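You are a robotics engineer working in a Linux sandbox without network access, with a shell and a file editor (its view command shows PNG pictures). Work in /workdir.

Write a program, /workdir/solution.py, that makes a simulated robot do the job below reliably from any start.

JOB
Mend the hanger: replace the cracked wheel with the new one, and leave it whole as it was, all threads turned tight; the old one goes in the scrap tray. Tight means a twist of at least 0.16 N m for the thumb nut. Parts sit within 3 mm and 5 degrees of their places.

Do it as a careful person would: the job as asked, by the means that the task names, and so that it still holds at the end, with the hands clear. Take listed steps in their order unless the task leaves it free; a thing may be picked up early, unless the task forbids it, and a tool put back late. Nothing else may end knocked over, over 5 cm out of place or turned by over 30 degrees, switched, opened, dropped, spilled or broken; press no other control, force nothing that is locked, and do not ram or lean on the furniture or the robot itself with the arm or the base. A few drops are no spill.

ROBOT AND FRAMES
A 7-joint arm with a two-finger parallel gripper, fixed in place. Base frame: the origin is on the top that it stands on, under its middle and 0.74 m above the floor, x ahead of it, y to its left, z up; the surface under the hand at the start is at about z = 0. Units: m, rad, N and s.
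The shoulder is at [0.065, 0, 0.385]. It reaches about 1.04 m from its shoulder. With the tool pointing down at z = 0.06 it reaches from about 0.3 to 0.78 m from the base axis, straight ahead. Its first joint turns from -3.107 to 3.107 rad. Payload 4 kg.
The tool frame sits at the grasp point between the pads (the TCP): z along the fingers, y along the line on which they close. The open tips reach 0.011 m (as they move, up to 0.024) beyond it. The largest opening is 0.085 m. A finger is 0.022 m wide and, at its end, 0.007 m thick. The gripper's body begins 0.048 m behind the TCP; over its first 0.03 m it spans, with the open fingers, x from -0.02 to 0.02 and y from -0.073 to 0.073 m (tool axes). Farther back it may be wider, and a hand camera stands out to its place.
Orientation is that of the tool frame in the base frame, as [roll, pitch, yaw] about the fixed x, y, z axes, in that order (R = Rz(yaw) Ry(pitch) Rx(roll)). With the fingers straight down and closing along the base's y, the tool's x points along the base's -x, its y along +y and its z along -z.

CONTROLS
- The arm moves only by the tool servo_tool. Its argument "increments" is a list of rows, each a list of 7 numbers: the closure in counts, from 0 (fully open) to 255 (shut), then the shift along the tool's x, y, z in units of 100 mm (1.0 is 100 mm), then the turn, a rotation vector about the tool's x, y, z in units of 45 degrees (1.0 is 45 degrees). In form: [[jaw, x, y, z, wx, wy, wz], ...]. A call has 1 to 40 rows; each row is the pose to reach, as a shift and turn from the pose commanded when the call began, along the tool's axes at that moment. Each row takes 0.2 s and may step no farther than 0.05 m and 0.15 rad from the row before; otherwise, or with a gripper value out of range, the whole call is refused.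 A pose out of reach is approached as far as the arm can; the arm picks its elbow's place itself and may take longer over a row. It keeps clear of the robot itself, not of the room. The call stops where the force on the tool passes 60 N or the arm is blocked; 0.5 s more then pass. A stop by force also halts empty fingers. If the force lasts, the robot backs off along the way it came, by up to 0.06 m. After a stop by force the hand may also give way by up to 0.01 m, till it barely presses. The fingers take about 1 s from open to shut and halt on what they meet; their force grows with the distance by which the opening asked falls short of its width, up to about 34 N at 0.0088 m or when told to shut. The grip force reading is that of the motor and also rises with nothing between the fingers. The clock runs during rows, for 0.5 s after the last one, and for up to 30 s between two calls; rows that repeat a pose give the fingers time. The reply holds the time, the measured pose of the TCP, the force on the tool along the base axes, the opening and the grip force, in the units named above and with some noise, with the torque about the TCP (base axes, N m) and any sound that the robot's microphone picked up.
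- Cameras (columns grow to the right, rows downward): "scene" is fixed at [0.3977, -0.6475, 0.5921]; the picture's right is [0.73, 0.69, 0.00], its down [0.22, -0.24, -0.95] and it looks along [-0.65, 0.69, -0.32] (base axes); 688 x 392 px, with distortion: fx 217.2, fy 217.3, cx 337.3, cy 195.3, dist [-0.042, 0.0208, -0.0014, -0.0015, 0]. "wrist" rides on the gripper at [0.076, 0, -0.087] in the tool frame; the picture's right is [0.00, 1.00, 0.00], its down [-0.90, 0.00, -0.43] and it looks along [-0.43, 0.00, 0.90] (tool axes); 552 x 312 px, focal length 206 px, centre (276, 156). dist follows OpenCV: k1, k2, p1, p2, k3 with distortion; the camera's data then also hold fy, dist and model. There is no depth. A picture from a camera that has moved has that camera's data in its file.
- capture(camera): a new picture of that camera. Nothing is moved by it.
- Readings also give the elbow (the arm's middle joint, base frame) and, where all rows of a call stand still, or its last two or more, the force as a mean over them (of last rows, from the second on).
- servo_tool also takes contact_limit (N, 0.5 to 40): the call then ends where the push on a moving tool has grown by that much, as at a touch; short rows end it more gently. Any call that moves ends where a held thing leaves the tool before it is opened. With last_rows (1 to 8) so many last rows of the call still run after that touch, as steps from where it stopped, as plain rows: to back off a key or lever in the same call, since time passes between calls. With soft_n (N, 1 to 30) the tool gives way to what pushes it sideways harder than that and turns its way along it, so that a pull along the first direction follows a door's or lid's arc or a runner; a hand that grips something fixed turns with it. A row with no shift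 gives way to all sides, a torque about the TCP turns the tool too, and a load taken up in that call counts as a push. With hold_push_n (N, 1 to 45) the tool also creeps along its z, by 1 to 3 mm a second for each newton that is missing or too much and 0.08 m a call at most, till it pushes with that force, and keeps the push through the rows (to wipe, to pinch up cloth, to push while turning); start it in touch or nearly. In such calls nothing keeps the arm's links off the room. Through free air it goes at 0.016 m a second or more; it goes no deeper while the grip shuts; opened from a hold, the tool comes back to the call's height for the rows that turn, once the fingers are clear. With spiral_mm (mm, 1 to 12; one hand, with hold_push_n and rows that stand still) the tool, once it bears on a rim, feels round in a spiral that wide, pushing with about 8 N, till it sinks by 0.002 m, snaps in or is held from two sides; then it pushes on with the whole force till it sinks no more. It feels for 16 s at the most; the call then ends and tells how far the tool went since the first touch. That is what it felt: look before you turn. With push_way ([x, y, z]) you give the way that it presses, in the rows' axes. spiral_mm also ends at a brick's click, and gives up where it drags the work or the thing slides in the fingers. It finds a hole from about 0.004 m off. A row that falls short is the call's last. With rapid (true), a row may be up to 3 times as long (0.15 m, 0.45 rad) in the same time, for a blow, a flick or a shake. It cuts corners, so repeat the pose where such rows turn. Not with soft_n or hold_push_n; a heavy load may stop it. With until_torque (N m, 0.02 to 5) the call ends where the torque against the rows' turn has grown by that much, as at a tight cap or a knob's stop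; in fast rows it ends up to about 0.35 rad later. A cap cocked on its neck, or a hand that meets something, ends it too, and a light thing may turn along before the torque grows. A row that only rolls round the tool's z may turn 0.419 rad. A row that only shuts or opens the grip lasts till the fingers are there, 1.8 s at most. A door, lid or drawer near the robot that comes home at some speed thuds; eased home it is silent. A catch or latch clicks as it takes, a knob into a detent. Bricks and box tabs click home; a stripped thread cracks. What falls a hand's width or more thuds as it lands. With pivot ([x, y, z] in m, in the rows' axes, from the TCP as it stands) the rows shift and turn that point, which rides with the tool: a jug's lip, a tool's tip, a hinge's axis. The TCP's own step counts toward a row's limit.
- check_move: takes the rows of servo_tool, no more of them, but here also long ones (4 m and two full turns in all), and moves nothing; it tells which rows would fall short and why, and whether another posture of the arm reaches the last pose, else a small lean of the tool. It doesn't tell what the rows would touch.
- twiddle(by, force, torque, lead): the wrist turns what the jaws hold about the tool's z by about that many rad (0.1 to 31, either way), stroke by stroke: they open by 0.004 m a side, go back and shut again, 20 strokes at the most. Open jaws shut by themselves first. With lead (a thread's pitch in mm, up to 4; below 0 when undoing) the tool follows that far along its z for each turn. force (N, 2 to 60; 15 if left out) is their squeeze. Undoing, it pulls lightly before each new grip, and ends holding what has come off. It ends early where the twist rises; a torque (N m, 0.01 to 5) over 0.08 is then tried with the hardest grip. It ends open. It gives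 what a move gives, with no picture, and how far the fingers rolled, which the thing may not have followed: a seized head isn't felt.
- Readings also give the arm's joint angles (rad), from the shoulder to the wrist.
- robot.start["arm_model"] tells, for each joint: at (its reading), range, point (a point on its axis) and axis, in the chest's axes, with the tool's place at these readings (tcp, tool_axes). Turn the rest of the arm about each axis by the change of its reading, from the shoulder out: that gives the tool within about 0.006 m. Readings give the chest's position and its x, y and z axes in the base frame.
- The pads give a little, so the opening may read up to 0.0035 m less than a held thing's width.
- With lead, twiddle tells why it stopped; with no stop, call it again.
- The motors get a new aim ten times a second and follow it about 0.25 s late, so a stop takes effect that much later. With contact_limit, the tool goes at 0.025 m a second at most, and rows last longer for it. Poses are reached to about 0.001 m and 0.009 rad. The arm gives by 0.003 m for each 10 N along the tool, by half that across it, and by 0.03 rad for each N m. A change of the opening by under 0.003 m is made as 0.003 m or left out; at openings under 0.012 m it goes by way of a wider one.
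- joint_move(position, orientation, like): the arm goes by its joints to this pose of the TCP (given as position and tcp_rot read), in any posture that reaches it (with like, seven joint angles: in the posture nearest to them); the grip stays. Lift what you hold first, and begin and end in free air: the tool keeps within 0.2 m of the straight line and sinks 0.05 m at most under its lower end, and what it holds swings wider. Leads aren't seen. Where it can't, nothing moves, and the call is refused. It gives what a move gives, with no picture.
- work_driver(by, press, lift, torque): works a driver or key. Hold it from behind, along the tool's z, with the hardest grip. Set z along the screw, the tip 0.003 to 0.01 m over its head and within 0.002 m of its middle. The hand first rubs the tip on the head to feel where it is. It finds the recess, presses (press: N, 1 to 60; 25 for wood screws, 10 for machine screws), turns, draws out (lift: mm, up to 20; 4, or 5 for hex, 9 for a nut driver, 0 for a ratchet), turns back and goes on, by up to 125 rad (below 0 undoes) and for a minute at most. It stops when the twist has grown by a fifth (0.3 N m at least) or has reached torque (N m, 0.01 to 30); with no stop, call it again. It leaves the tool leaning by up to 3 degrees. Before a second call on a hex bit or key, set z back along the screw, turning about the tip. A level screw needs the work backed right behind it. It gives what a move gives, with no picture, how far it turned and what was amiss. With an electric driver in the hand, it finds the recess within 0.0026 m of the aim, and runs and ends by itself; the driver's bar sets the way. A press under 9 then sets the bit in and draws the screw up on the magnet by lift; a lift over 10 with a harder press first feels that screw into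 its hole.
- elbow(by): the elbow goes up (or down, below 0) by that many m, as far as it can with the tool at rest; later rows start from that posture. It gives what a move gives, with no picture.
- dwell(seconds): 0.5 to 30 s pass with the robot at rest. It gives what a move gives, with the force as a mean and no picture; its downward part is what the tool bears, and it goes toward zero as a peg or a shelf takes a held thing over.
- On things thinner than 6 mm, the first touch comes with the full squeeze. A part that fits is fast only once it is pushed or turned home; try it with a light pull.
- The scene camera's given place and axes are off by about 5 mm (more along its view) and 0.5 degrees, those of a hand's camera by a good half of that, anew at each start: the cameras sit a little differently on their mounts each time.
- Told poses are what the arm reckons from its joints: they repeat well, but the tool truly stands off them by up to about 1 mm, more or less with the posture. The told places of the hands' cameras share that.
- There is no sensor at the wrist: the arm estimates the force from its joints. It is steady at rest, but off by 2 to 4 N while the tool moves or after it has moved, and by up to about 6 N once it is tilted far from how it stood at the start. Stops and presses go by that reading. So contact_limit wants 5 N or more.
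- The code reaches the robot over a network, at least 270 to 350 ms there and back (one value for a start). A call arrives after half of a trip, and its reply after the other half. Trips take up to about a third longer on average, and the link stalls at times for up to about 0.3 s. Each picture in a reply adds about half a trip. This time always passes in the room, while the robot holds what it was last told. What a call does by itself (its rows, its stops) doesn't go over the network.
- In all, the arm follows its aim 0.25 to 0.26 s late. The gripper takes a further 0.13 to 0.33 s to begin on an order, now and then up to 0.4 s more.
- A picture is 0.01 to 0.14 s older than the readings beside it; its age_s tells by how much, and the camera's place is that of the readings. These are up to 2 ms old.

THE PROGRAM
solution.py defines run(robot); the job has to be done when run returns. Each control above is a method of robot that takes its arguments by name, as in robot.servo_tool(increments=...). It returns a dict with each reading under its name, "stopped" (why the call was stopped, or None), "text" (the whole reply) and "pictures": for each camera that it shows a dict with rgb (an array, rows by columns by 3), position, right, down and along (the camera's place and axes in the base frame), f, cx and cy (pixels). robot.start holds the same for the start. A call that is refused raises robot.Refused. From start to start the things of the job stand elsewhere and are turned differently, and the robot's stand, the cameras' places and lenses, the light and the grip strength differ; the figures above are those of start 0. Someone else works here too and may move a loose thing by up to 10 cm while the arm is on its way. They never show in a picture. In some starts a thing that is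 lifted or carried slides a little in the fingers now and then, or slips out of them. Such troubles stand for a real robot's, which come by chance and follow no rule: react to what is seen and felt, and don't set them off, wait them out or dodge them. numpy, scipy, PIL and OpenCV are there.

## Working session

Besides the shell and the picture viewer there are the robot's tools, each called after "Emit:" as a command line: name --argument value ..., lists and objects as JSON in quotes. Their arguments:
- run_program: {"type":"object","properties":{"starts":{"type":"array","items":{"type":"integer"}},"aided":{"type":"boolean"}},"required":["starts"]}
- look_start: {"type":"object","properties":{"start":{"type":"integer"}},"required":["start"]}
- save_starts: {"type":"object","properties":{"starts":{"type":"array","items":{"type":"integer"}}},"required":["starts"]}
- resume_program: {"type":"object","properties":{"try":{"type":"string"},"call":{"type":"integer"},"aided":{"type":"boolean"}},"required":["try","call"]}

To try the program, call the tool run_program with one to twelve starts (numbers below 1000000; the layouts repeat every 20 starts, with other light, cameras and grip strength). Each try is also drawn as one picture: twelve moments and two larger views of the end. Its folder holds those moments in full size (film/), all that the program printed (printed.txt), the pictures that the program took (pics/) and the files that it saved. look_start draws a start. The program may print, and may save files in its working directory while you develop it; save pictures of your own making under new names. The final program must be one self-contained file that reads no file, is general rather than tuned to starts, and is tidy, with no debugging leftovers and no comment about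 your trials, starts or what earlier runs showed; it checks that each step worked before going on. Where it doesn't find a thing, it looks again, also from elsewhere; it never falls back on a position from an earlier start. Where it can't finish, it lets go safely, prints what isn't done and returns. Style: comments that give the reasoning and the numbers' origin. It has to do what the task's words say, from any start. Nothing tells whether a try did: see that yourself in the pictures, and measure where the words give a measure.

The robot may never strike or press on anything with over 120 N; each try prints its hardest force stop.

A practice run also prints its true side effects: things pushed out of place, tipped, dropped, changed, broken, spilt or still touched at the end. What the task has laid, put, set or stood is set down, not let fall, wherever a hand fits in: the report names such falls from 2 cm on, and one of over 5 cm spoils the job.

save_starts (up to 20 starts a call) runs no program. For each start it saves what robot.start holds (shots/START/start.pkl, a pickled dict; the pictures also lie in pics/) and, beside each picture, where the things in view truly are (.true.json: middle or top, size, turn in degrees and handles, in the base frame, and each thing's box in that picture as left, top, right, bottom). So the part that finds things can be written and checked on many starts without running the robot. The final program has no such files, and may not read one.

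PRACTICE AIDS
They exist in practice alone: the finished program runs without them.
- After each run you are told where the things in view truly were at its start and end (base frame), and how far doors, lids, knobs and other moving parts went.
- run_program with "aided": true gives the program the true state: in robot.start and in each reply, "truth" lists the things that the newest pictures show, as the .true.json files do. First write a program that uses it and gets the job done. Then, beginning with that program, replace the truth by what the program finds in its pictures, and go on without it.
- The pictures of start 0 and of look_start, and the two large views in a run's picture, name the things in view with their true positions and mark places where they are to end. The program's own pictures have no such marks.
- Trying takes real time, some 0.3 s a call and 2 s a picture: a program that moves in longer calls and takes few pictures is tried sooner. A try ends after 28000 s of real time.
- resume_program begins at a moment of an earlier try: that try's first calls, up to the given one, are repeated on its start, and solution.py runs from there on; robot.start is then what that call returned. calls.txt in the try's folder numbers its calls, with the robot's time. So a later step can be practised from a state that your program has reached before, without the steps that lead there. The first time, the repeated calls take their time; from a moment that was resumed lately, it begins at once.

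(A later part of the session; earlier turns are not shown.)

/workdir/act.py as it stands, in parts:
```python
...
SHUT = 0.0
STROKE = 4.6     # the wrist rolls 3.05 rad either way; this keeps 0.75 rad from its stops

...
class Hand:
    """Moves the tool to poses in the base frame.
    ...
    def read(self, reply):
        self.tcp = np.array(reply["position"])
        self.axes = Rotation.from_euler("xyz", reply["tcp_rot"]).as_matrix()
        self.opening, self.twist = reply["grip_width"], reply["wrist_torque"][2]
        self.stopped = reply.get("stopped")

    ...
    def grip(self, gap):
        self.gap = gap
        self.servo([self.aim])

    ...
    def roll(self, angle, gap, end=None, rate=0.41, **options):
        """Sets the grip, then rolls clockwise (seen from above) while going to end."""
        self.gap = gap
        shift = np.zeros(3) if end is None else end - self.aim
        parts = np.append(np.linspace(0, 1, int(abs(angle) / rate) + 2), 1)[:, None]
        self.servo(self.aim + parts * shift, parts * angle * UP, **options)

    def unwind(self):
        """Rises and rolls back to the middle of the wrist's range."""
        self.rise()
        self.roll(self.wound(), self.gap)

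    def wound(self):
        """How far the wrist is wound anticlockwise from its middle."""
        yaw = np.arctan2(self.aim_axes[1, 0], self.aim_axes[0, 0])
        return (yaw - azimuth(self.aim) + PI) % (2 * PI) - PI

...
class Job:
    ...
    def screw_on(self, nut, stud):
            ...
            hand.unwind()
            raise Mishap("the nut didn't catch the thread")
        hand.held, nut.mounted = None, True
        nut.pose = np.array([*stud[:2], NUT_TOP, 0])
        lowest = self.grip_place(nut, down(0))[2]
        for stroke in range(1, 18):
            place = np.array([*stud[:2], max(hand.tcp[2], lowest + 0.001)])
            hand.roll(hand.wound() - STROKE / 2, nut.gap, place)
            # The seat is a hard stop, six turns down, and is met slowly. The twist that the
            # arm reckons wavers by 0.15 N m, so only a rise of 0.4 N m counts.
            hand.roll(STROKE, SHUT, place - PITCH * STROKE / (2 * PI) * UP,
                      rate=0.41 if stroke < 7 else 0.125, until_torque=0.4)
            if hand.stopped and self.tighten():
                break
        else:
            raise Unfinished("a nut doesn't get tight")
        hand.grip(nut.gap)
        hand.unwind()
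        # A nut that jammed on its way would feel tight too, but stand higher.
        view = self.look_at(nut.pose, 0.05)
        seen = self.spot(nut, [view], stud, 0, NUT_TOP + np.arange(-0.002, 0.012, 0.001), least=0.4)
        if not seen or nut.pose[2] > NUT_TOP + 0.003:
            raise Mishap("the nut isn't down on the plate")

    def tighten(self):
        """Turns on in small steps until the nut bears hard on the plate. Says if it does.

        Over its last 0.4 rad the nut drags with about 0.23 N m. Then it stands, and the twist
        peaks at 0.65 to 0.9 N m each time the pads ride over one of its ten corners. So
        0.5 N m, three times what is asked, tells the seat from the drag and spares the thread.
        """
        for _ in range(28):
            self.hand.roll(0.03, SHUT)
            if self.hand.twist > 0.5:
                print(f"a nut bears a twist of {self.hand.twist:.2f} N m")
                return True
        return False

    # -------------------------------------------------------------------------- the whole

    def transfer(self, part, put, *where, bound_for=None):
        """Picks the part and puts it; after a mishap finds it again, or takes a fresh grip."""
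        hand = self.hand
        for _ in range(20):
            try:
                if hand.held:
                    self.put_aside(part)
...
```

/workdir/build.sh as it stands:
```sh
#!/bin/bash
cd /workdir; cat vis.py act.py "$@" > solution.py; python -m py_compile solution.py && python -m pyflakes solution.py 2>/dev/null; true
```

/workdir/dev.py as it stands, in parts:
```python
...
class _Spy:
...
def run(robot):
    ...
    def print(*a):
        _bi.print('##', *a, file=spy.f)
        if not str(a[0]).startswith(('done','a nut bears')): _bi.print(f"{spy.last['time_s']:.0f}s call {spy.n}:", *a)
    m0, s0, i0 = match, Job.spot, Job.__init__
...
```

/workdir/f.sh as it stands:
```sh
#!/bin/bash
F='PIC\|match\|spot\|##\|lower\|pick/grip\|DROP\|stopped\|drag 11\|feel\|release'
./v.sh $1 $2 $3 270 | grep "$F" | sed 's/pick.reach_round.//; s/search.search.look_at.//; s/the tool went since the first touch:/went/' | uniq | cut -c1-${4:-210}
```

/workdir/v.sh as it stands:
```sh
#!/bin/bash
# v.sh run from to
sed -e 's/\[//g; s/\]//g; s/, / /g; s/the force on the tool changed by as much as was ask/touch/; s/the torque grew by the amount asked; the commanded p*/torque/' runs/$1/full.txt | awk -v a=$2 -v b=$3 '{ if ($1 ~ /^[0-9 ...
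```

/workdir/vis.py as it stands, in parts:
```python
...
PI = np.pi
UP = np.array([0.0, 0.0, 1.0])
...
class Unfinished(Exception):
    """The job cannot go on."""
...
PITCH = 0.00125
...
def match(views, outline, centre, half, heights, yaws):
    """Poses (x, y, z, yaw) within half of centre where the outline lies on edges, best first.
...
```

```bash
cd /workdir && cat > t24.py <<'E'
import glob,re,sys,numpy as np
def parse(f):
    for l in open(f):
        m=re.match(r'(\d+) (\d+)s (\S+) (\d+) (.*?)p \[(.*?)\] r \[(.*?)\] F \[(.*?)\] Tz (\S+) w (\S+) gf (\d+) q7 (\S+)(.*)',l)
        if not m: continue
        nut=re.findall(r'<thumb nut \[(.*?)\] (-?\d+)',l)
        yield dict(n=int(m[1]),tag=m[3],rows=int(m[4]),p=eval(m[6]),yaw=eval(m[7])[2],F=eval(m[8]),T=float(m[9]),w=float(m[10]),q=float(m[12]),stop='stopped' in l,z=eval(nut[0][0])[2] if nut else None,a=int(nut[0][1]) if nut else None)
if __name__=='__main__':
  for f in sorted(glob.glob(sys.argv[1]+'/full.txt')):
    R=[r for r in parse(f)]
    tot=0; prev=None; seq=[]
    for r in R:
        if 'screw_on' not in r['tag']: tot=0; prev=None; continue
        if 'slide_on' in r['tag']: tot=0; prev=r; continue
        if prev is None or r['a'] is None or prev['a'] is None: continue
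        d=(prev['a']-r['a'])%360; d=d-360 if d>300 else d; tot+=d
        if 'tighten' in r['tag']: 
            if not seq: t0=tot-d; T0=prev['T']
            seq.append((r['T'],d,r['w']))
        elif seq:
            print(f[5:8],f[14:17],f'z{prev["z"]} a{prev["a"]} turns {t0/360:.2f}->{(tot-d)/360:.2f} T0 {T0}',r['tag'][9:],'after',r['T'],'|',' '.join(f'{int(T*100)}'+('' if dd>0 else '.') for T,dd,w in seq), 'w',seq[0][2],seq[-1][2]); seq=[]
        prev=r
E
python t24.py 'runs/01[379]_*'; python t24.py 'runs/02[012]_*'
```

```text
013 119 z74 a-98 turns 6.01->6.01 T0 0.01 grip after 0.06 | 56. w 28.9 28.9
013 119 z74 a0 turns 6.00->6.00 T0 -0.02 grip after 0.08 | 56. w 28.9 28.9
013 230 z74 a-129 turns 6.00->6.00 T0 0.02 grip after 0.03 | 62. w 28.5 28.5
013 230 z74 a-112 turns 5.98->5.99 T0 0.2 roll after -0.06 | 36 35 37 28 w 27.2 27.2
013 230 z74 a-117 turns 6.01->6.01 T0 0.31 grip after 0.08 | 85. w 27.5 27.5
017 300 z74 a-123 turns 6.00->6.00 T0 -0.03 grip after -0.02 | 56. w 28.7 28.7
017 300 z74 a-109 turns 5.97->6.00 T0 -0.13 grip after -0.01 | 35 36 30 41 43 38 36 70. w 27.3 27.3
017 301 z74 a-90 turns 5.90->6.00 T0 -0.11 grip after -0.01 | 16 22 15 9 2 14 19 26 7 15 40 17 38 39 43 47 42 41 43 47 44 31 64 w 27.3 27.3
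017 301 z74 a-130 turns 6.00->6.00 T0 -0.02 grip after -0.1 | 56. w 28.9 28.9
017 302 z74 a-123 turns 5.98->6.00 T0 -0.07 grip after 0.16 | 38 35 32 39 55 w 29.1 29.1
017 302 z74 a-132 turns 6.00->6.00 T0 0.05 grip after -0.07 | 55. w 27.5 27.5
017 303 z74 a-128 turns 6.00->6.00 T0 -0.17 grip after -0.2 | 41. 40. 32. 33. 23. 10. 14. 16. 11. 5. -2. -2. -9. -8. -16. -20. -32. -43. -21. 0. 22. 47. 65. w 28.8 27.5
017 303 z74 a-121 turns 6.00->6.00 T0 -0.14 grip after -0.12 | 47 47. 44. 34. 34. 31. 28. 21. 16. 11. 5. 3. -6. -11. -11. -11. -14. -21. -22. 6 27. 50. 63. w 28.8 27.5
017 304 z74 a-98 turns 6.00->6.00 T0 0.13 grip after 0.23 | 90. w 28.8 28.8
017 304 z74 a-107 turns 6.00->6.00 T0 -0.12 grip after 0.11 | 40. 77 w 29.1 29.1
017 305 z74 a-99 turns 6.00->6.00 T0 -0.06 grip after 0.09 | 56. w 28.4 28.4
017 305 z74 a-95 turns 6.00->6.00 T0 0.01 grip after -0.02 | 51. w 28.8 28.8
017 306 z74 a-109 turns 6.04->6.04 T0 0.24 grip after 0.14 | 76. w 28.4 28.4
017 306 z74 a-91 turns 6.00->6.00 T0 0.12 grip after 0.21 | 67. w 28.8 28.8
017 307 z74 a-98 turns 6.00->6.00 T0 -0.01 grip after -0.11 | 61. w 28.3 28.3
017 307 z74 a-96 turns 6.01->6.01 T0 0.03 grip after -0.01 | 57. w 28.9 28.9
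017 308 z74 a-127 turns 6.01->6.01 T0 0.23 grip after 0.1 | 81. w 28.5 28.5
017 308 z74 a-116 turns 6.00->6.00 T0 0.01 grip after 0.06 | 54. w 28.5 28.5
017 309 z74 a-98 turns 6.00->6.00 T0 0.14 grip after -0.04 | 64. w 28.8 28.8
017 309 z74 a-107 turns 6.00->6.00 T0 0.09 grip after 0.15 | 28 39 69. w 28.2 28.5
017 311 z74 a-93 turns 6.00->6.00 T0 0.11 grip after 0.19 | 69. w 28.5 28.5
017 311 z74 a-132 turns 6.00->6.00 T0 0.08 grip after 0.08 | 90. w 27.2 27.2
017 312 z74 a-131 turns 6.01->6.01 T0 -0.05 grip after 0.14 | 51. w 28.8 28.8
017 312 z74 a-156 turns 6.00->6.00 T0 -0.06 grip after 0.14 | 52. w 29.3 29.3
019 313 z74 a-145 turns 6.00->6.00 T0 -0.18 grip after -0.16 | 38. 38. 46. 25. 25. 27. 26. 25. 16. 14. 11. -2. 0. -3. -7. -16. -13. -22. -1. 17. 40. 64. w 28.8 27.2
019 313 z74 a-173 turns 6.00->6.00 T0 -0.11 grip after -0.14 | 48. 31. 34. 43. 30. 30. 18. 9. 19. 7. 8. 8. -7. -3. -9. -18. -13. -23. -16. 14. 37. 60. w 28.8 27.2
019 316 z74 a0 turns 6.00->6.00 T0 0.03 grip after -0.03 | 60. w 28.4 28.4
019 316 z74 a-128 turns 6.00->6.00 T0 -0.02 grip after -0.05 | 47. 47. 43. 41. 42. 43. 28. 30. 26. 20. 13. 7. 9. 6. 9. 3. -2. -4. -12. -27. 0. 17. 45. 69. w 28.4 27.5
019 317 z74 a-102 turns 6.00->6.00 T0 0.04 grip after 0.0 | 54. w 28.4 28.4
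019 317 z74 a1 turns 6.00->6.00 T0 0.11 grip after 0.16 | 63. w 28.8 28.8
019 318 z74 a-4 turns 5.99->5.99 T0 -0.07 grip after -0.07 | 57. w 28.4 28.4
019 318 z74 a-87 turns 6.00->6.01 T0 0.02 grip after -0.02 | 33 62 w 28.0 28.4
019 320 z74 a65 turns 5.97->5.97 T0 0.19 grip after 0.16 | 67. w 28.4 28.4
019 320 z74 a-109 turns 5.96->6.00 T0 -0.13 grip after 0.03 | 17. 23 28 28 35 36 23 36 41 79. w 27.3 27.3
019 321 z74 a-135 turns 6.00->6.00 T0 -0.08 grip after 0.12 | 51. w 28.4 28.4
019 321 z74 a-175 turns 5.99->5.99 T0 0.11 grip after -0.08 | 60. w 28.8 28.8
019 330 z74 a6 turns 6.00->6.00 T0 0.13 grip after 0.25 | 73. w 28.9 28.9
019 330 z74 a-116 turns 6.00->6.00 T0 0.01 grip after 0.08 | 61. w 28.6 28.6
020 314 z74 a-90 turns 6.00->6.00 T0 -0.08 grip after 0.01 | 55. w 28.7 28.7
020 314 z74 a-83 turns 6.00->6.00 T0 -0.06 grip after -0.06 | 65. w 27.3 27.3
020 319 z76 a7 turns 4.46->4.59 T0 -0.27 roll after -0.02 | 0 3 6 7 8 11 11 5 14 19 7 15 20 25 17 24 11 14 16 24 11 22 18 19 12 25 12 16 w 27.2 27.2
020 319 z74 a-141 turns 6.00->6.00 T0 -0.21 grip after 0.01 | 19 31 28. 33. 18. 14. 13. 36. 17. 13. 12. 5. 1. -7. 0. -10. 3. 27. 32. 57. w 29.3 27.2
020 319 z74 a-91 turns 6.00->6.00 T0 -0.18 grip after -0.04 | 45. 28. 23. 31. 25. 27. 23. 26. 13. 24. 9. 0. -4. 3. 6. -1. -7. -15. 1. 24. 33. 59. w 28.8 27.2
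020 322 z74 a-122 turns 6.01->6.01 T0 0.09 grip after -0.06 | 82. w 27.5 27.5
020 322 z74 a-101 turns 6.00->6.00 T0 0.06 grip after -0.01 | 52. w 28.4 28.4
020 323 z74 a163 turns 6.00->6.00 T0 -0.04 grip after -0.02 | 51 w 28.5 28.5
020 323 z74 a-120 turns 6.00->6.00 T0 0.07 grip after 0.06 | 65. w 28.8 28.8
020 325 z74 a-177 turns 6.01->6.01 T0 -0.19 grip after -0.07 | 54. w 28.4 28.4
020 325 z74 a-71 turns 6.00->6.00 T0 -0.07 grip after 0.06 | 39. 32. 51. w 28.8 29.1
020 327 z74 a53 turns 6.00->6.00 T0 0.03 grip after 0.15 | 62. w 29.3 29.3
020 327 z74 a-94 turns 5.97->6.00 T0 -0.17 grip after 0.2 | 41 33 46 31 24 45 35 40 81. w 27.1 27.1
020 328 z74 a-127 turns 6.00->6.00 T0 0.27 grip after 0.21 | 79. w 28.3 28.3
020 328 z74 a-116 turns 6.00->6.00 T0 0.29 grip after 0.16 | 84. w 28.1 28.1
020 329 z74 a-119 turns 6.01->6.01 T0 0.0 grip after -0.01 | 60. w 28.4 28.4
020 329 z74 a0 turns 6.00->6.00 T0 -0.11 grip after 0.07 | 30. 39. 38. 31. 27. 28. 24. 10. 9. 11. 19. 24. 20. -1. -2. -14. -3. -10. 11. 36. 47. 64. w 28.8 27.2
020 331 z74 a-110 turns 5.98->6.00 T0 0.14 grip after -0.19 | 23 13 17 14 30 62. w 27.5 27.5
020 331 z74 a-146 turns 6.00->6.00 T0 0.09 grip after 0.1 | 67. w 28.4 28.4
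021 326 z74 a-95 turns 5.98->6.00 T0 0.17 grip after 0.09 | 43 45 42 41 55 w 27.3 27.3
021 326 z74 a-89 turns 6.00->6.00 T0 0.11 grip after 0.19 | 68. w 28.4 28.4
021 332 z74 a-166 turns 6.00->6.00 T0 0.02 grip after 0.0 | 56. w 28.4 28.4
021 332 z74 a-50 turns 6.00->6.00 T0 0.23 grip after 0.05 | 84. w 27.6 27.6
021 334 z74 a179 turns 6.00->6.00 T0 0.07 grip after 0.15 | 65 w 28.9 28.9
021 334 z74 a141 turns 6.00->6.00 T0 0.13 grip after 0.11 | 64. w 28.9 28.9
021 337 z74 a55 turns 22.99->22.99 T0 0.04 grip after -0.07 | 53. w 28.0 28.0
021 337 z74 a-117 turns 6.00->6.01 T0 0.11 grip after 0.01 | 50 54. w 28.0 28.3
021 338 z74 a-97 turns 6.01->6.01 T0 0.02 grip after -0.07 | 53. w 28.4 28.4
021 338 z74 a4 turns 6.00->6.00 T0 -0.03 grip after 0.0 | 55. w 28.8 28.8
021 339 z74 a-6 turns 6.00->6.00 T0 -0.08 grip after -0.03 | 56. w 28.9 28.9
021 339 z74 a-143 turns 6.01->6.01 T0 -0.04 grip after 0.06 | 62 w 27.2 27.2
021 340 z74 a-122 turns 6.00->6.00 T0 0.02 grip after 0.02 | 51. w 28.4 28.4
021 340 z74 a-122 turns 6.01->6.01 T0 0.03 grip after -0.09 | 55. w 28.4 28.4
021 341 z74 a146 turns 6.00->6.00 T0 0.01 grip after 0.08 | 69. w 27.1 27.1
021 341 z74 a-130 turns 6.00->6.00 T0 0.07 grip after 0.07 | 47. 45. 62. w 28.3 28.8
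021 342 z74 a-105 turns 6.00->6.00 T0 0.19 grip after 0.15 | 62. w 28.3 28.3
021 342 z74 a-114 turns 6.01->6.01 T0 0.14 grip after 0.11 | 53. w 28.3 28.3
022 343 z74 a-129 turns 6.00->6.00 T0 0.22 grip after 0.1 | 74. w 28.0 28.0
022 343 z74 a-121 turns 6.00->6.00 T0 0.16 grip after 0.17 | 62. w 28.3 28.3
022 344 z74 a-99 turns 5.98->6.01 T0 -0.01 grip after 0.09 | 27 32 26 28 33 36 72. w 27.4 27.4
022 344 z74 a0 turns 6.00->6.00 T0 -0.09 grip after -0.11 | 39. 26. 28. 28. 16. 17. 8. 3. 6. -3. 0. 1. 2. -7. -12. -13. -17. -21. -31. -33. -13. 7. 25. 54. w 28.5 27.4
022 345 z74 a-107 turns 6.01->6.01 T0 0.0 grip after 0.08 | 55. w 28.3 28.3
022 345 z74 a-111 turns 6.01->6.01 T0 0.08 grip after 0.06 | 65. w 28.3 28.3
022 346 z78 a-100 turns 2.89->2.95 T0 -0.19 grip after 0.13 | 22 23 27 37 30 36 31 30 36 39 37 38 51 w 27.3 27.3
022 346 z74 a138 turns 6.00->6.00 T0 0.2 grip after 0.25 | 92. w 27.3 27.3
022 346 z74 a-135 turns 6.00->6.00 T0 0.04 grip after 0.13 | 68 w 28.9 28.9
022 347 z75 a-173 turns 5.11->5.21 T0 -0.02 grip after 0.27 | 36 33 35 35 28 25 22 20 25 27 28 33 34 36 38 36 48 47 47 51 w 27.3 27.3
022 347 z74 a-93 turns 6.00->6.00 T0 -0.01 grip after 0.09 | 63. w 28.9 28.9
022 348 z74 a-140 turns 6.04->6.04 T0 0.2 grip after -0.02 | 28 50. 59. w 27.9 28.3
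022 348 z74 a48 turns 6.00->6.00 T0 0.04 grip after 0.08 | 68. w 28.9 28.9
022 349 z74 a82 turns 6.00->6.00 T0 0.16 grip after 0.12 | 69. w 28.4 28.4
022 349 z74 a-146 turns 6.01->6.01 T0 0.16 grip after 0.11 | 67. w 28.4 28.4
022 350 z74 a-129 turns 6.00->6.00 T0 -0.05 grip after 0.0 | 59. w 28.9 28.9
022 350 z74 a-90 turns 5.80->5.93 T0 0.01 roll after 0.0 | 0 15 1 7 3 5 11 10 8 6 7 6 11 15 9 11 12 9 12 11 7 5 -2 21 7 7 14 10 w 27.3 27.3
022 350 z74 a-117 turns 6.00->6.01 T0 -0.15 grip after 0.04 | 38. 23 62. w 27.3 27.3
022 351 z74 a-101 turns 6.01->6.01 T0 -0.22 grip after 0.04 | 40. 39. 38. 28. 28. 33. 25. 19. 22. 26. 11. 5. -9. -15. -23. -5. 18. 36. 66. w 29.2 27.2
022 351 z74 a-144 turns 5.99->6.01 T0 -0.12 grip after 0.04 | 37 26 26 46. 42. 38. 31. 28. 28. 21. 19. 9. 11. 5. 7. 5. -6. -8. 13. 40. 68. w 29.2 27.2
022 355 z74 a-96 turns 5.98->6.00 T0 0.0 grip after -0.29 | 5 3 4 17 12 28 53. w 27.2 27.5
022 355 z80 a-2 turns 1.88->2.01 T0 -0.1 roll after -0.36 | -28 -27 -14 -10 -5 -1 -20 -15 -12 -26 -34 -35 -33 -36 -33 -36 -19 -33 -8 -8 -6 0 -9 -27 -24 -27 -27 -28 w 27.2 27.2
022 355 z74 a0 turns 6.00->6.00 T0 -0.31 grip after -0.39 | 32. 22. 14. 16. -10. 9. 11. 0. -13. -10. -18. -15. -22. -25. -36. -16. 22. 36. 53. w 29.2 27.5
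022 358 z74 a-102 turns 5.99->6.01 T0 -0.31 grip after 0.01 | 30. 25 28 44 72. w 27.2 27.2
022 358 z74 a-145 turns 6.01->6.01 T0 0.13 grip after 0.03 | 80. w 28.4 28.4
022 359 z74 a-98 turns 6.01->6.01 T0 0.03 grip after -0.05 | 57. w 28.4 28.4
022 359 z74 a0 turns 6.00->6.00 T0 0.07 grip after 0.04 | 60. w 28.8 28.8
```

```bash
cd /workdir && cat > probe.py <<'E'


def run(robot):
    hand = Hand(robot); hand.gap = SHUT
    last = {}
    class R:
        def servo_tool(s, **k):
            r = robot.servo_tool(**k); last['r'] = r; return r
    hand.robot = R()
    def st():
        t = [x for x in last['r']['truth'] if x['name'] == 'thumb nut' and abs(x['centre'][0] - 0.505) < 0.01]
        return f"{hand.twist*100:.0f}/{hand.opening*1000:.1f}/{t[0]['yaw']:.0f}" if t else '?'
    def pry(n, step):
        out = []
        hand.roll(hand.wound() - 1.0, 0.043); out.append(st())
        hand.grip(SHUT); out.append(st())
        for _ in range(n):
            hand.roll(step, SHUT); out.append(st())
        hand.grip(0.043); out.append(st())
        print(' '.join(out))
    pry(24, 0.05)
    hand.roll(hand.wound() - STROKE / 2, 0.043)
    hand.roll(STROKE, SHUT, rate=0.125, until_torque=0.4); print('stroke', hand.stopped, st())
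    pry(30, 0.05)
    pry(20, 0.08)
E
./build.sh probe.py
```

```text
(no output)
```

Emit:
resume_program --try "022_start347" --call 210 --aided true

```text
start 347: the program ran to its end; ended at 730 s after 85 calls; force stops 0; side effects: none; picture: runs/023_start347/film.png
truly, at the start (base frame, m): wheel middle [0.395, 0.14, 0.039], turned 0.0 degrees; wheel middle [0.635, 0.181, 0.009], turned -122.0 degrees; hanger cover plate middle [0.45, 0.14, 0.063], turned 0.0 degrees; thumb nut middle [0.395, 0.14, 0.074], turned 0.0 degrees; thumb nut middle [0.505, 0.14, 0.074], turned 0.0 degrees; cracked wheel middle [0.505, 0.14, 0.039], turned 0.0 degrees; scrap top [0.767, 0.159, 0.004], turned -8.0 degrees; plate rest middle [0.19, 0.25, 0.01], turned 0.0 degrees; leaflet middle [0.502, 0.435, 0.133], turned 3.0 degrees
truly, at the end (base frame, m): wheel middle [0.395, 0.14, 0.039], turned 0.0 degrees; wheel middle [0.505, 0.139, 0.039], turned -122.0 degrees; hanger cover plate middle [0.45, 0.139, 0.063], turned 0.0 degrees; thumb nut middle [0.381, -0.001, 0.008], turned 113.0 degrees; thumb nut middle [0.505, 0.14, 0.074], turned -100.0 degrees; cracked wheel middle [0.768, 0.16, 0.013], turned -5.0 degrees; scrap top [0.767, 0.159, 0.004], turned -8.0 degrees; scrap tray middle [0.767, 0.159, 0.018], turned -8.0 degrees; leaflet middle [0.502, 0.435, 0.133], turned 3.0 degrees; plate rest middle [0.19, 0.25, 0.01], turned 0.0 degrees
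0/43.3/-139 4/28.9/-139 9/28.9/-142 7/28.9/-145 9/28.9/-147 11/28.9/-150 8/28.9/-153 15/28.9/-155 21/28.5/-158 18/28.5/-161 12/28.5/-164 8/28.5/-166 11/28.5/-169 22/28.5/-171 15/28.5/-173 17/28.5/-175 15/27.3/-172 14/27.3/-174 21/27.3/-177 16/27.3/180 20/27.3/177 25/27.3/174 32/27.3/171 25/27.3/169 13/27.3/166 28/27.3/163 11/43.3/163
stroke stopped in row 32: the torque grew by the amount asked; the commanded pose is now the measured one -15/27.3/-46
10/43.3/-45 6/28.5/-45 14/28.1/-46 12/27.3/-44 11/27.3/-47 14/27.3/-50 2/27.3/-53 14/27.3/-55 15/27.3/-58 12/27.3/-61 14/27.3/-64 13/27.3/-67 16/27.3/-70 19/27.3/-72 22/27.3/-75 29/27.3/-78 32/27.3/-81 37/27.3/-83 31/27.3/-86 42/27.3/-89 40/27.3/-91 49/27.3/-94 49/27.3/-97 54/27.3/-100 85/27.3/-100 85/28.1/-100 77/28.5/-100 58/28.9/-100 56/28.9/-100 53/29.3/-100 54/29.3/-100 42/29.3/-100 10/43.3/-100
19/43.3/-100 22/29.3/-100 24/28.9/-100 12/28.5/-100 6/27.7/-100 58/27.3/-100 82/27.7/-100 70/28.5/-100 58/28.9/-100 48/29.3/-100 48/29.3/-100 37/29.3/-100 30/28.9/-100 27/28.5/-100 15/27.7/-100 68/27.3/-100 88/28.1/-100 73/28.5/-100 60/28.9/-100 46/29.3/-100 36/29.3/-100 32/29.3/-100 13/42.9/-100
```

```bash
cd /workdir && python - <<'E'
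a=open('act.py').read()
def rep(s,old,new):
    assert s.count(old)==1,(s.count(old),old); return s.replace(old,new)
a=rep(a,'''            # The seat is a hard stop, six turns down, and is met slowly. The twist that the
            # arm reckons wavers by 0.15 N m, so only a rise of 0.4 N m counts.
            hand.roll(STROKE, SHUT, place - PITCH * STROKE / (2 * PI) * UP,
                      rate=0.41 if stroke < 7 else 0.125, until_torque=0.4)
            if hand.stopped and self.tighten():
                break
        else:
            raise Unfinished("a nut doesn't get tight")
        hand.grip(nut.gap)
        hand.unwind()
''','''            # The seat is a hard stop, six turns (eight strokes) down, and is met slowly. The
            # twist that the arm reckons wavers by 0.15 N m, so only a rise of 0.4 N m ends a stroke.
            hand.roll(STROKE, SHUT, place - PITCH * STROKE / (2 * PI) * UP,
                      rate=0.41 if stroke < 7 else 0.125, until_torque=0.4)
            if (hand.stopped or stroke > 8) and self.tighten(nut):
                break
        else:
            raise Unfinished("a nut doesn't get tight")
        hand.unwind()
''')
i=a.index('    def tighten(self):'); j=a.index('    # -------------------------------------------------------------------------- the whole')
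a=a[:i]+'''    def tighten(self, nut):
        """Turns on in small steps until the nut bears hard on the plate. Says if it does.

        The twist reading can drift by 0.5 N m as the wrist rolls, so the proof is in the fingers.
        A nut that still turns lets them settle on its flats; one that stands pries them open with
        its ten corners, by up to 2 mm. That takes up to 0.9 N m, which the thread bears.
        """
        hand = self.hand
        hand.roll(hand.wound() - 0.6, nut.gap)
        hand.grip(SHUT)
        narrowest, pried = hand.opening, False
        for _ in range(20):    # 1.2 rad: nearly two corners
            hand.roll(0.06, SHUT)
            narrowest = min(narrowest, hand.opening)
            pried = hand.opening > narrowest + 0.0006    # the opening reads in steps of 0.4 mm
            if pried:
                break
        loaded = hand.twist
        hand.grip(nut.gap)
        twist = loaded - hand.twist    # letting go on the spot shows the drift
        tight = pried and twist > 2 * TIGHT
        if tight:
            print(f"a nut bore a twist of {twist:.2f} N m")
        return tight

'''+a[j:]
a=rep(a,'''STROKE = 4.6 ''','''TIGHT = 0.16     # N m: the least twist that the job asks of a nut
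STROKE = 4.6 ''')
open('act.py','w').write(a)
d=open('dev.py').read().replace("'a nut bears'","'a nut bore'"); open('dev.py','w').write(d)
E
./build.sh dev.py; awk 'length>110{print FILENAME": "FNR}' vis.py act.py
./f.sh 022_start343 184 203 200; echo; ./f.sh 022_start351 146 175 200
```

```text
186 PIC 19 look
   match (0.85 461 150 16 2)
   spot nut True 460.1 149.7 16.0 2.4
188 492s lower 22 cont=10 p 460.5 149.7 25.3 r 0.0 0.004 F 0.7 1.4 -0.5 Tz 0.3 w 43.1 gf 0
189 494s pick/grip 1 p 460.6 149.7 25.5 r 0.0 0.004 F 0.8 1.4 -0.5 Tz 0.31 w 0.0 gf 30
## the fingers missed the nut; trying again
195 PIC 20 look <thumb nut 361 149 8 66 t0> <thumb nut 421 60 8 67 t0>
197 PIC 21 look <thumb nut 361 149 8 66 t0> <thumb nut 421 60 8 67 t0>
   match (0.87 421 60 16 2) (0.82 361 149 16 2)
   spot nut True 422.0 59.9 16.0 2.4
200 PIC 22 look
   match (0.85 422 60 16 2)
   spot nut True 421.6 59.8 16.0 2.4
202 516s lower 22 cont=10 p 422.2 60.0 25.4 r 0.0 0.002 F 1.3 0.9 0.4 Tz 0.15 w 43.7 gf 0 <thumb nut 421 60 8 67 t0>
203 518s pick/grip 1 p 422.2 59.9 25.5 r 0.0 0.002 F 1.3 0.9 0.4 Tz 0.15 w 27.2 gf 36 <thumb nut 421 60 8 67 t0>

147 PIC 12 scrap/look_at/look
   match (0.96 723 128 22 4) (0.25 743 177 22 4)
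   spot cracked wheel True 722.5 128.5 22.0 3.7
## done: put the cracked wheel in the tray
150 PIC 13 look
   match (0.85 591 34 18 4)
   spot new wheel True 590.9 34.4 18.0 3.7
152 408s lower 22 cont=10 p 591.8 35.2 31.5 r 0.002 0.005 F -0.9 -0.9 -0.4 Tz -0.11 w 75.1 gf 0 stopped in row 21: touch
## something keeps the fingers from the new wheel; trying again
158 PIC 14 look <wheel 395 190 39 0 t0> <wheel 608 91 9 13 t0> <ked wheel 723 128 13 0 t0>
160 PIC 15 look <wheel 395 190 39 0 t0> <wheel 608 91 9 13 t0> <ked wheel 723 128 13 0 t0>
   match (0.91 608 91 18 4) (0.73 719 129 18 4)
   spot new wheel True 607.7 91.3 18.9 3.7
163 PIC 16 look
   match (0.86 608 91 18 4)
   spot new wheel True 607.7 91.6 18.0 3.7
165 429s lower 22 cont=10 p 607.3 91.5 22.0 r 0.002 0.005 F -1.1 0.2 0.0 Tz -0.03 w 75.1 gf 0 <wheel 608 91 9 13 t0>
166 431s pick/grip 1 p 607.9 91.1 22.6 r -0.002 0.004 F -2.1 0.6 1.1 Tz -0.09 w 53.6 gf 42 <wheel 608 91 9 13 t0>
167 PIC 17 pick/look
   match (0.82 609 91 18 4)
   spot new wheel True 608.6 90.9 18.0 3.7
170 444s mount/slide_on/lower 33 cont=8 p 504.5 190.7 87.7 r 0.005 0.003 F -2.1 0.9 0.5 Tz -0.02 w 53.6 gf 42 stopped in row 17: touch <wheel 505 190 74 13 t0>
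171 450s mount/slide_on/feel 4 hold=8 spir=3 p 505.0 190.5 52.7 r -0.002 0.003 F -2.5 0.1 4.2 Tz -0.08 w 53.6 gf 41 went 0.0004 -0.0003 -0.035 stopped in row 4: it sank and bears again or is held from
172 452s mount/release/grip 1 p 505.1 190.6 52.7 r -0.002 0.003 F -2.0 -0.7 1.5 Tz -0.07 w 74.8 gf 0 <el spacer 505 190 24 0 t0> <wheel 505 190 39 13 t0>
## done: fit the new wheel
```

```bash
cd /workdir && python - <<'E'
a=open('act.py').read()
old="hand.roll(hand.wound() - 0.6, nut.gap)"
assert a.count(old)==1
a=a.replace(old,"hand.roll(hand.wound() - 0.6, nut.gap, np.array([*nut.pose[:2], hand.aim[2]]))")
open('act.py','w').write(a)
E
./build.sh dev.py
```

```text
(no output)
```

Emit:
run_program --starts '[346,347,352,353,354,356,357,360,361,362,363,364]' --aided true

```text
start 346: the program ran to its end; ended at 931 s after 325 calls; force stops 0; side effects: none; picture: runs/024_start346/film.png
truly, at the start (base frame, m): wheel middle [0.445, 0.19, 0.039], turned 0.0 degrees; wheel middle [0.612, 0.046, 0.009], turned 126.0 degrees; hanger cover plate middle [0.5, 0.19, 0.063], turned 0.0 degrees; thumb nut middle [0.445, 0.19, 0.074], turned 0.0 degrees; thumb nut middle [0.555, 0.19, 0.074], turned 0.0 degrees; cracked wheel middle [0.555, 0.19, 0.039], turned 0.0 degrees; scrap top [0.808, 0.236, 0.004], turned 137.0 degrees; plate rest middle [0.24, 0.3, 0.01], turned 0.0 degrees; leaflet middle [0.544, 0.472, 0.133], turned 5.0 degrees
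truly, at the end (base frame, m): wheel middle [0.445, 0.19, 0.039], turned 0.0 degrees; wheel middle [0.555, 0.19, 0.039], turned 126.0 degrees; hanger cover plate middle [0.5, 0.191, 0.062], turned 0.0 degrees; thumb nut middle [0.445, 0.19, 0.074], turned -96.0 degrees; thumb nut middle [0.555, 0.19, 0.074], turned -113.0 degrees; cracked wheel middle [0.809, 0.235, 0.013], turned -3.0 degrees; scrap top [0.808, 0.236, 0.004], turned 137.0 degrees; plate rest middle [0.24, 0.3, 0.01], turned 0.0 degrees; leaflet middle [0.544, 0.472, 0.133], turned 5.0 degrees; scrap tray middle [0.808, 0.236, 0.018], turned 137.0 degrees
503s call 173: the spacer doesn't go all the way down; trying again
564s call 200: the cover plate slipped out of the fingers; trying again
left: [] 931s 325 calls

start 347: the program ran to its end; ended at 812 s after 303 calls; force stops 0; side effects: none; picture: runs/024_start347/film.png
truly, at the start (base frame, m): wheel middle [0.395, 0.14, 0.039], turned 0.0 degrees; wheel middle [0.635, 0.181, 0.009], turned -122.0 degrees; hanger cover plate middle [0.45, 0.14, 0.063], turned 0.0 degrees; thumb nut middle [0.395, 0.14, 0.074], turned 0.0 degrees; thumb nut middle [0.505, 0.14, 0.074], turned 0.0 degrees; cracked wheel middle [0.505, 0.14, 0.039], turned 0.0 degrees; scrap top [0.767, 0.159, 0.004], turned -8.0 degrees; plate rest middle [0.19, 0.25, 0.01], turned 0.0 degrees; leaflet middle [0.502, 0.435, 0.133], turned 3.0 degrees
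truly, at the end (base frame, m): wheel middle [0.395, 0.14, 0.039], turned 0.0 degrees; wheel middle [0.505, 0.14, 0.039], turned -127.0 degrees; hanger cover plate middle [0.45, 0.14, 0.063], turned -1.0 degrees; thumb nut middle [0.395, 0.14, 0.074], turned -139.0 degrees; thumb nut middle [0.505, 0.14, 0.074], turned -99.0 degrees; cracked wheel middle [0.768, 0.158, 0.013], turned -4.0 degrees; scrap top [0.768, 0.159, 0.004], turned -8.0 degrees; plate rest middle [0.19, 0.25, 0.01], turned 0.0 degrees; leaflet middle [0.502, 0.435, 0.133], turned 3.0 degrees; scrap tray middle [0.768, 0.159, 0.018], turned -8.0 degrees
397s call 153: the fingers missed the new wheel; trying again
left: [] 812s 303 calls

start 352: the program ran to its end; ended at 823 s after 269 calls; force stops 0; side effects: none; picture: runs/024_start352/film.png
truly, at the start (base frame, m): wheel middle [0.295, 0.29, 0.039], turned 0.0 degrees; wheel middle [0.482, 0.194, 0.009], turned -100.0 degrees; hanger cover plate middle [0.35, 0.29, 0.063], turned 0.0 degrees; thumb nut middle [0.295, 0.29, 0.074], turned 0.0 degrees; thumb nut middle [0.405, 0.29, 0.074], turned 0.0 degrees; cracked wheel middle [0.405, 0.29, 0.039], turned 0.0 degrees; scrap top [0.549, 0.388, 0.004], turned 0.0 degrees; plate rest middle [0.09, 0.4, 0.01], turned 0.0 degrees; leaflet middle [0.359, 0.6, 0.133], turned 2.0 degrees
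truly, at the end (base frame, m): wheel middle [0.295, 0.29, 0.039], turned 0.0 degrees; wheel middle [0.405, 0.29, 0.039], turned -101.0 degrees; hanger cover plate middle [0.349, 0.29, 0.063], turned 1.0 degrees; thumb nut middle [0.295, 0.29, 0.074], turned -112.0 degrees; thumb nut middle [0.405, 0.29, 0.074], turned -122.0 degrees; cracked wheel middle [0.548, 0.388, 0.013], turned 0.0 degrees; scrap top [0.549, 0.388, 0.004], turned 0.0 degrees; plate rest middle [0.09, 0.4, 0.01], turned 0.0 degrees; leaflet middle [0.359, 0.6, 0.133], turned 2.0 degrees; scrap tray middle [0.549, 0.388, 0.018], turned 0.0 degrees
left: [] 822s 269 calls

start 353: the program ran to its end; ended at 770 s after 277 calls; force stops 0; side effects: none; picture: runs/024_start353/film.png
truly, at the start (base frame, m): wheel middle [0.445, 0.24, 0.039], turned 0.0 degrees; wheel middle [0.716, 0.11, 0.009], turned 174.0 degrees; hanger cover plate middle [0.5, 0.24, 0.063], turned 0.0 degrees; thumb nut middle [0.445, 0.24, 0.074], turned 0.0 degrees; thumb nut middle [0.555, 0.24, 0.074], turned 0.0 degrees; cracked wheel middle [0.555, 0.24, 0.039], turned 0.0 degrees; scrap top [0.845, 0.312, 0.004], turned -29.0 degrees; plate rest middle [0.24, 0.35, 0.01], turned 0.0 degrees; leaflet middle [0.482, 0.544, 0.133], turned 1.0 degrees
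truly, at the end (base frame, m): wheel middle [0.445, 0.24, 0.039], turned 0.0 degrees; wheel middle [0.556, 0.24, 0.039], turned 174.0 degrees; hanger cover plate middle [0.501, 0.24, 0.063], turned 0.0 degrees; thumb nut middle [0.445, 0.24, 0.074], turned -129.0 degrees; thumb nut middle [0.555, 0.24, 0.074], turned -90.0 degrees; cracked wheel middle [0.844, 0.312, 0.013], turned -3.0 degrees; scrap top [0.845, 0.312, 0.004], turned -29.0 degrees; plate rest middle [0.24, 0.35, 0.01], turned 0.0 degrees; leaflet middle [0.482, 0.544, 0.133], turned 1.0 degrees
left: [] 770s 277 calls

start 354: the program ran to its end; ended at 799 s after 273 calls; force stops 0; side effects: none; picture: runs/024_start354/film.png
truly, at the start (base frame, m): wheel middle [0.345, 0.19, 0.039], turned 0.0 degrees; wheel middle [0.604, 0.134, 0.009], turned 63.0 degrees; hanger cover plate middle [0.4, 0.19, 0.063], turned 0.0 degrees; thumb nut middle [0.345, 0.19, 0.074], turned 0.0 degrees; thumb nut middle [0.455, 0.19, 0.074], turned 0.0 degrees; cracked wheel middle [0.455, 0.19, 0.039], turned 0.0 degrees; scrap top [0.709, 0.344, 0.004], turned 28.0 degrees
truly, at the end (base frame, m): wheel middle [0.345, 0.19, 0.039], turned 0.0 degrees; wheel middle [0.455, 0.19, 0.039], turned 63.0 degrees; hanger cover plate middle [0.399, 0.19, 0.063], turned 0.0 degrees; thumb nut middle [0.345, 0.19, 0.074], turned -147.0 degrees; thumb nut middle [0.455, 0.19, 0.074], turned -98.0 degrees; cracked wheel middle [0.71, 0.343, 0.013], turned 3.0 degrees; scrap top [0.709, 0.344, 0.004], turned 28.0 degrees; plate rest middle [0.14, 0.3, 0.01], turned 0.0 degrees; leaflet middle [0.371, 0.503, 0.133], turned -2.0 degrees; scrap tray middle [0.709, 0.344, 0.018], turned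 28.0 degrees
left: [] 799s 273 calls

start 356: the program ran to its end; ended at 744 s after 266 calls; force stops 0; side effects: none; picture: runs/024_start356/film.png
truly, at the start (base frame, m): wheel middle [0.345, 0.19, 0.039], turned 0.0 degrees; wheel middle [0.468, 0.067, 0.009], turned 83.0 degrees; hanger cover plate middle [0.4, 0.19, 0.063], turned 0.0 degrees; thumb nut middle [0.345, 0.19, 0.074], turned 0.0 degrees; thumb nut middle [0.455, 0.19, 0.074], turned 0.0 degrees; cracked wheel middle [0.455, 0.19, 0.039], turned 0.0 degrees; scrap top [0.638, 0.198, 0.004], turned -8.0 degrees
truly, at the end (base frame, m): wheel middle [0.345, 0.19, 0.039], turned 0.0 degrees; wheel middle [0.455, 0.19, 0.039], turned 83.0 degrees; hanger cover plate middle [0.4, 0.191, 0.063], turned 0.0 degrees; thumb nut middle [0.345, 0.19, 0.074], turned -129.0 degrees; thumb nut middle [0.455, 0.19, 0.074], turned -90.0 degrees; cracked wheel middle [0.638, 0.197, 0.013], turned 0.0 degrees; scrap top [0.638, 0.198, 0.004], turned -8.0 degrees; plate rest middle [0.14, 0.3, 0.01], turned 0.0 degrees; leaflet middle [0.493, 0.466, 0.133], turned -8.0 degrees; scrap tray middle [0.638, 0.198, 0.018], turned -8.0 degrees
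left: [] 744s 266 calls

start 357: the program ran to its end; ended at 785 s after 276 calls; force stops 0; side effects: none; picture: runs/024_start357/film.png
truly, at the start (base frame, m): wheel middle [0.345, 0.29, 0.039], turned 0.0 degrees; wheel middle [0.397, 0.108, 0.009], turned 30.0 degrees; hanger cover plate middle [0.4, 0.29, 0.063], turned 0.0 degrees; thumb nut middle [0.345, 0.29, 0.074], turned 0.0 degrees; thumb nut middle [0.455, 0.29, 0.074], turned 0.0 degrees; cracked wheel middle [0.455, 0.29, 0.039], turned 0.0 degrees; scrap top [0.64, 0.327, 0.004], turned 13.0 degrees; scrap tray middle [0.64, 0.327, 0.018], turned 13.0 degrees
truly, at the end (base frame, m): wheel middle [0.345, 0.29, 0.039], turned 0.0 degrees; wheel middle [0.455, 0.29, 0.039], turned 30.0 degrees; hanger cover plate middle [0.4, 0.291, 0.063], turned 0.0 degrees; thumb nut middle [0.345, 0.29, 0.074], turned -116.0 degrees; thumb nut middle [0.455, 0.29, 0.074], turned -125.0 degrees; cracked wheel middle [0.642, 0.328, 0.013], turned -1.0 degrees; scrap top [0.64, 0.327, 0.004], turned 13.0 degrees; plate rest middle [0.14, 0.4, 0.01], turned 0.0 degrees; leaflet middle [0.383, 0.588, 0.133], turned 3.0 degrees; scrap tray middle [0.64, 0.327, 0.018], turned 13.0 degrees
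left: [] 785s 276 calls

start 360: the program ran to its end; ended at 874 s after 351 calls; force stops 0; side effects: none; picture: runs/024_start360/film.png
truly, at the start (base frame, m): wheel middle [0.245, 0.24, 0.039], turned 0.0 degrees; wheel middle [0.494, 0.278, 0.009], turned -136.0 degrees; hanger cover plate middle [0.3, 0.24, 0.063], turned 0.0 degrees; thumb nut middle [0.245, 0.24, 0.074], turned 0.0 degrees; thumb nut middle [0.355, 0.24, 0.074], turned 0.0 degrees; cracked wheel middle [0.355, 0.24, 0.039], turned 0.0 degrees; scrap top [0.641, 0.258, 0.004], turned -15.0 degrees; leaflet middle [0.407, 0.537, 0.133], turned 2.0 degrees; plate rest middle [0.04, 0.35, 0.01], turned 0.0 degrees
truly, at the end (base frame, m): wheel middle [0.245, 0.24, 0.039], turned 0.0 degrees; wheel middle [0.355, 0.24, 0.039], turned -136.0 degrees; hanger cover plate middle [0.299, 0.24, 0.063], turned 0.0 degrees; thumb nut middle [0.245, 0.24, 0.074], turned -142.0 degrees; thumb nut middle [0.355, 0.24, 0.074], turned -148.0 degrees; cracked wheel middle [0.642, 0.259, 0.013], turned 0.0 degrees; scrap top [0.641, 0.258, 0.004], turned -15.0 degrees; plate rest middle [0.04, 0.35, 0.01], turned 0.0 degrees; leaflet middle [0.407, 0.537, 0.133], turned 2.0 degrees; scrap tray middle [0.641, 0.258, 0.018], turned -15.0 degrees
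left: [] 873s 351 calls

start 361: the program ran to its end; ended at 947 s after 339 calls; force stops 0; side effects: none; picture: runs/024_start361/film.png
truly, at the start (base frame, m): wheel middle [0.445, 0.24, 0.039], turned 0.0 degrees; wheel middle [0.694, 0.136, 0.009], turned -18.0 degrees; hanger cover plate middle [0.5, 0.24, 0.063], turned 0.0 degrees; thumb nut middle [0.445, 0.24, 0.074], turned 0.0 degrees; thumb nut middle [0.555, 0.24, 0.074], turned 0.0 degrees; cracked wheel middle [0.555, 0.24, 0.039], turned 0.0 degrees; scrap top [0.815, 0.323, 0.004], turned -11.0 degrees; leaflet middle [0.429, 0.532, 0.133], turned 4.0 degrees; plate rest middle [0.24, 0.35, 0.01], turned 0.0 degrees
truly, at the end (base frame, m): wheel middle [0.445, 0.24, 0.039], turned 0.0 degrees; wheel middle [0.556, 0.24, 0.039], turned -18.0 degrees; hanger cover plate middle [0.5, 0.24, 0.063], turned 0.0 degrees; thumb nut middle [0.445, 0.24, 0.074], turned -39.0 degrees; thumb nut middle [0.555, 0.24, 0.074], turned -90.0 degrees; cracked wheel middle [0.815, 0.323, 0.013], turned -3.0 degrees; scrap top [0.815, 0.323, 0.004], turned -11.0 degrees; leaflet middle [0.429, 0.532, 0.133], turned 4.0 degrees; plate rest middle [0.24, 0.35, 0.01], turned 0.0 degrees; scrap tray middle [0.815, 0.323, 0.018], turned -11.0 degrees
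302s call 104: the nut slipped out of the fingers; trying again
330s call 119: the nut didn't lie flat; trying again
371s call 138: the nut didn't lie flat; trying again
579s call 225: the spacer slipped out of the fingers; trying again
left: [] 947s 339 calls

start 362: the program ran to its end; ended at 740 s after 265 calls; force stops 0; side effects: none; picture: runs/024_start362/film.png
truly, at the start (base frame, m): wheel middle [0.395, 0.09, 0.039], turned 0.0 degrees; wheel middle [0.673, 0.175, 0.009], turned 144.0 degrees; hanger cover plate middle [0.45, 0.09, 0.063], turned 0.0 degrees; thumb nut middle [0.395, 0.09, 0.074], turned 0.0 degrees; thumb nut middle [0.505, 0.09, 0.074], turned 0.0 degrees; cracked wheel middle [0.505, 0.09, 0.039], turned 0.0 degrees; scrap top [0.701, 0.003, 0.004], turned -20.0 degrees
truly, at the end (base frame, m): wheel middle [0.395, 0.09, 0.039], turned 0.0 degrees; wheel middle [0.505, 0.09, 0.039], turned 144.0 degrees; hanger cover plate middle [0.45, 0.09, 0.063], turned 0.0 degrees; thumb nut middle [0.395, 0.09, 0.074], turned -102.0 degrees; thumb nut middle [0.505, 0.09, 0.074], turned -106.0 degrees; cracked wheel middle [0.702, 0.003, 0.013], turned 0.0 degrees; scrap top [0.701, 0.003, 0.004], turned -20.0 degrees; plate rest middle [0.19, 0.2, 0.01], turned 0.0 degrees; leaflet middle [0.468, 0.374, 0.133], turned 2.0 degrees; scrap tray middle [0.701, 0.003, 0.018], turned -20.0 degrees
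left: [] 740s 265 calls

start 363: the program ran to its end; ended at 856 s after 319 calls; force stops 0; side effects: none; picture: runs/024_start363/film.png
truly, at the start (base frame, m): wheel middle [0.395, 0.29, 0.039], turned 0.0 degrees; wheel middle [0.674, 0.304, 0.009], turned 47.0 degrees; hanger cover plate middle [0.45, 0.29, 0.063], turned 0.0 degrees; thumb nut middle [0.395, 0.29, 0.074], turned 0.0 degrees; thumb nut middle [0.505, 0.29, 0.074], turned 0.0 degrees; cracked wheel middle [0.505, 0.29, 0.039], turned 0.0 degrees; scrap top [0.805, 0.369, 0.004], turned -4.0 degrees
truly, at the end (base frame, m): wheel middle [0.395, 0.289, 0.039], turned 0.0 degrees; wheel middle [0.505, 0.29, 0.039], turned 20.0 degrees; hanger cover plate middle [0.45, 0.289, 0.063], turned 0.0 degrees; thumb nut middle [0.395, 0.29, 0.074], turned -121.0 degrees; thumb nut middle [0.505, 0.29, 0.074], turned -129.0 degrees; cracked wheel middle [0.804, 0.369, 0.013], turned -7.0 degrees; scrap top [0.805, 0.369, 0.004], turned -4.0 degrees; plate rest middle [0.19, 0.4, 0.01], turned 0.0 degrees; leaflet middle [0.432, 0.591, 0.133], turned 4.0 degrees
left: [] 856s 319 calls

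start 364: the program ran to its end; ended at 755 s after 288 calls; force stops 0; side effects: none; picture: runs/024_start364/film.png
truly, at the start (base frame, m): wheel middle [0.345, 0.14, 0.039], turned 0.0 degrees; wheel middle [0.642, 0.021, 0.009], turned -148.0 degrees; hanger cover plate middle [0.4, 0.14, 0.063], turned 0.0 degrees; thumb nut middle [0.345, 0.14, 0.074], turned 0.0 degrees; thumb nut middle [0.455, 0.14, 0.074], turned 0.0 degrees; cracked wheel middle [0.455, 0.14, 0.039], turned 0.0 degrees; scrap top [0.656, 0.209, 0.004], turned -17.0 degrees; scrap tray middle [0.656, 0.209, 0.018], turned -17.0 degrees; leaflet middle [0.403, 0.473, 0.133], turned 0.0 degrees
truly, at the end (base frame, m): wheel middle [0.345, 0.14, 0.039], turned 0.0 degrees; wheel middle [0.455, 0.14, 0.039], turned -148.0 degrees; hanger cover plate middle [0.399, 0.14, 0.062], turned 1.0 degrees; thumb nut middle [0.345, 0.14, 0.074], turned -90.0 degrees; thumb nut middle [0.455, 0.14, 0.074], turned -98.0 degrees; cracked wheel middle [0.656, 0.208, 0.013], turned 0.0 degrees; scrap top [0.656, 0.209, 0.004], turned -17.0 degrees; plate rest middle [0.14, 0.25, 0.01], turned 0.0 degrees; leaflet middle [0.403, 0.473, 0.133], turned 0.0 degrees; scrap tray middle [0.656, 0.209, 0.018], turned -17.0 degrees
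left: [] 755s 288 calls
```

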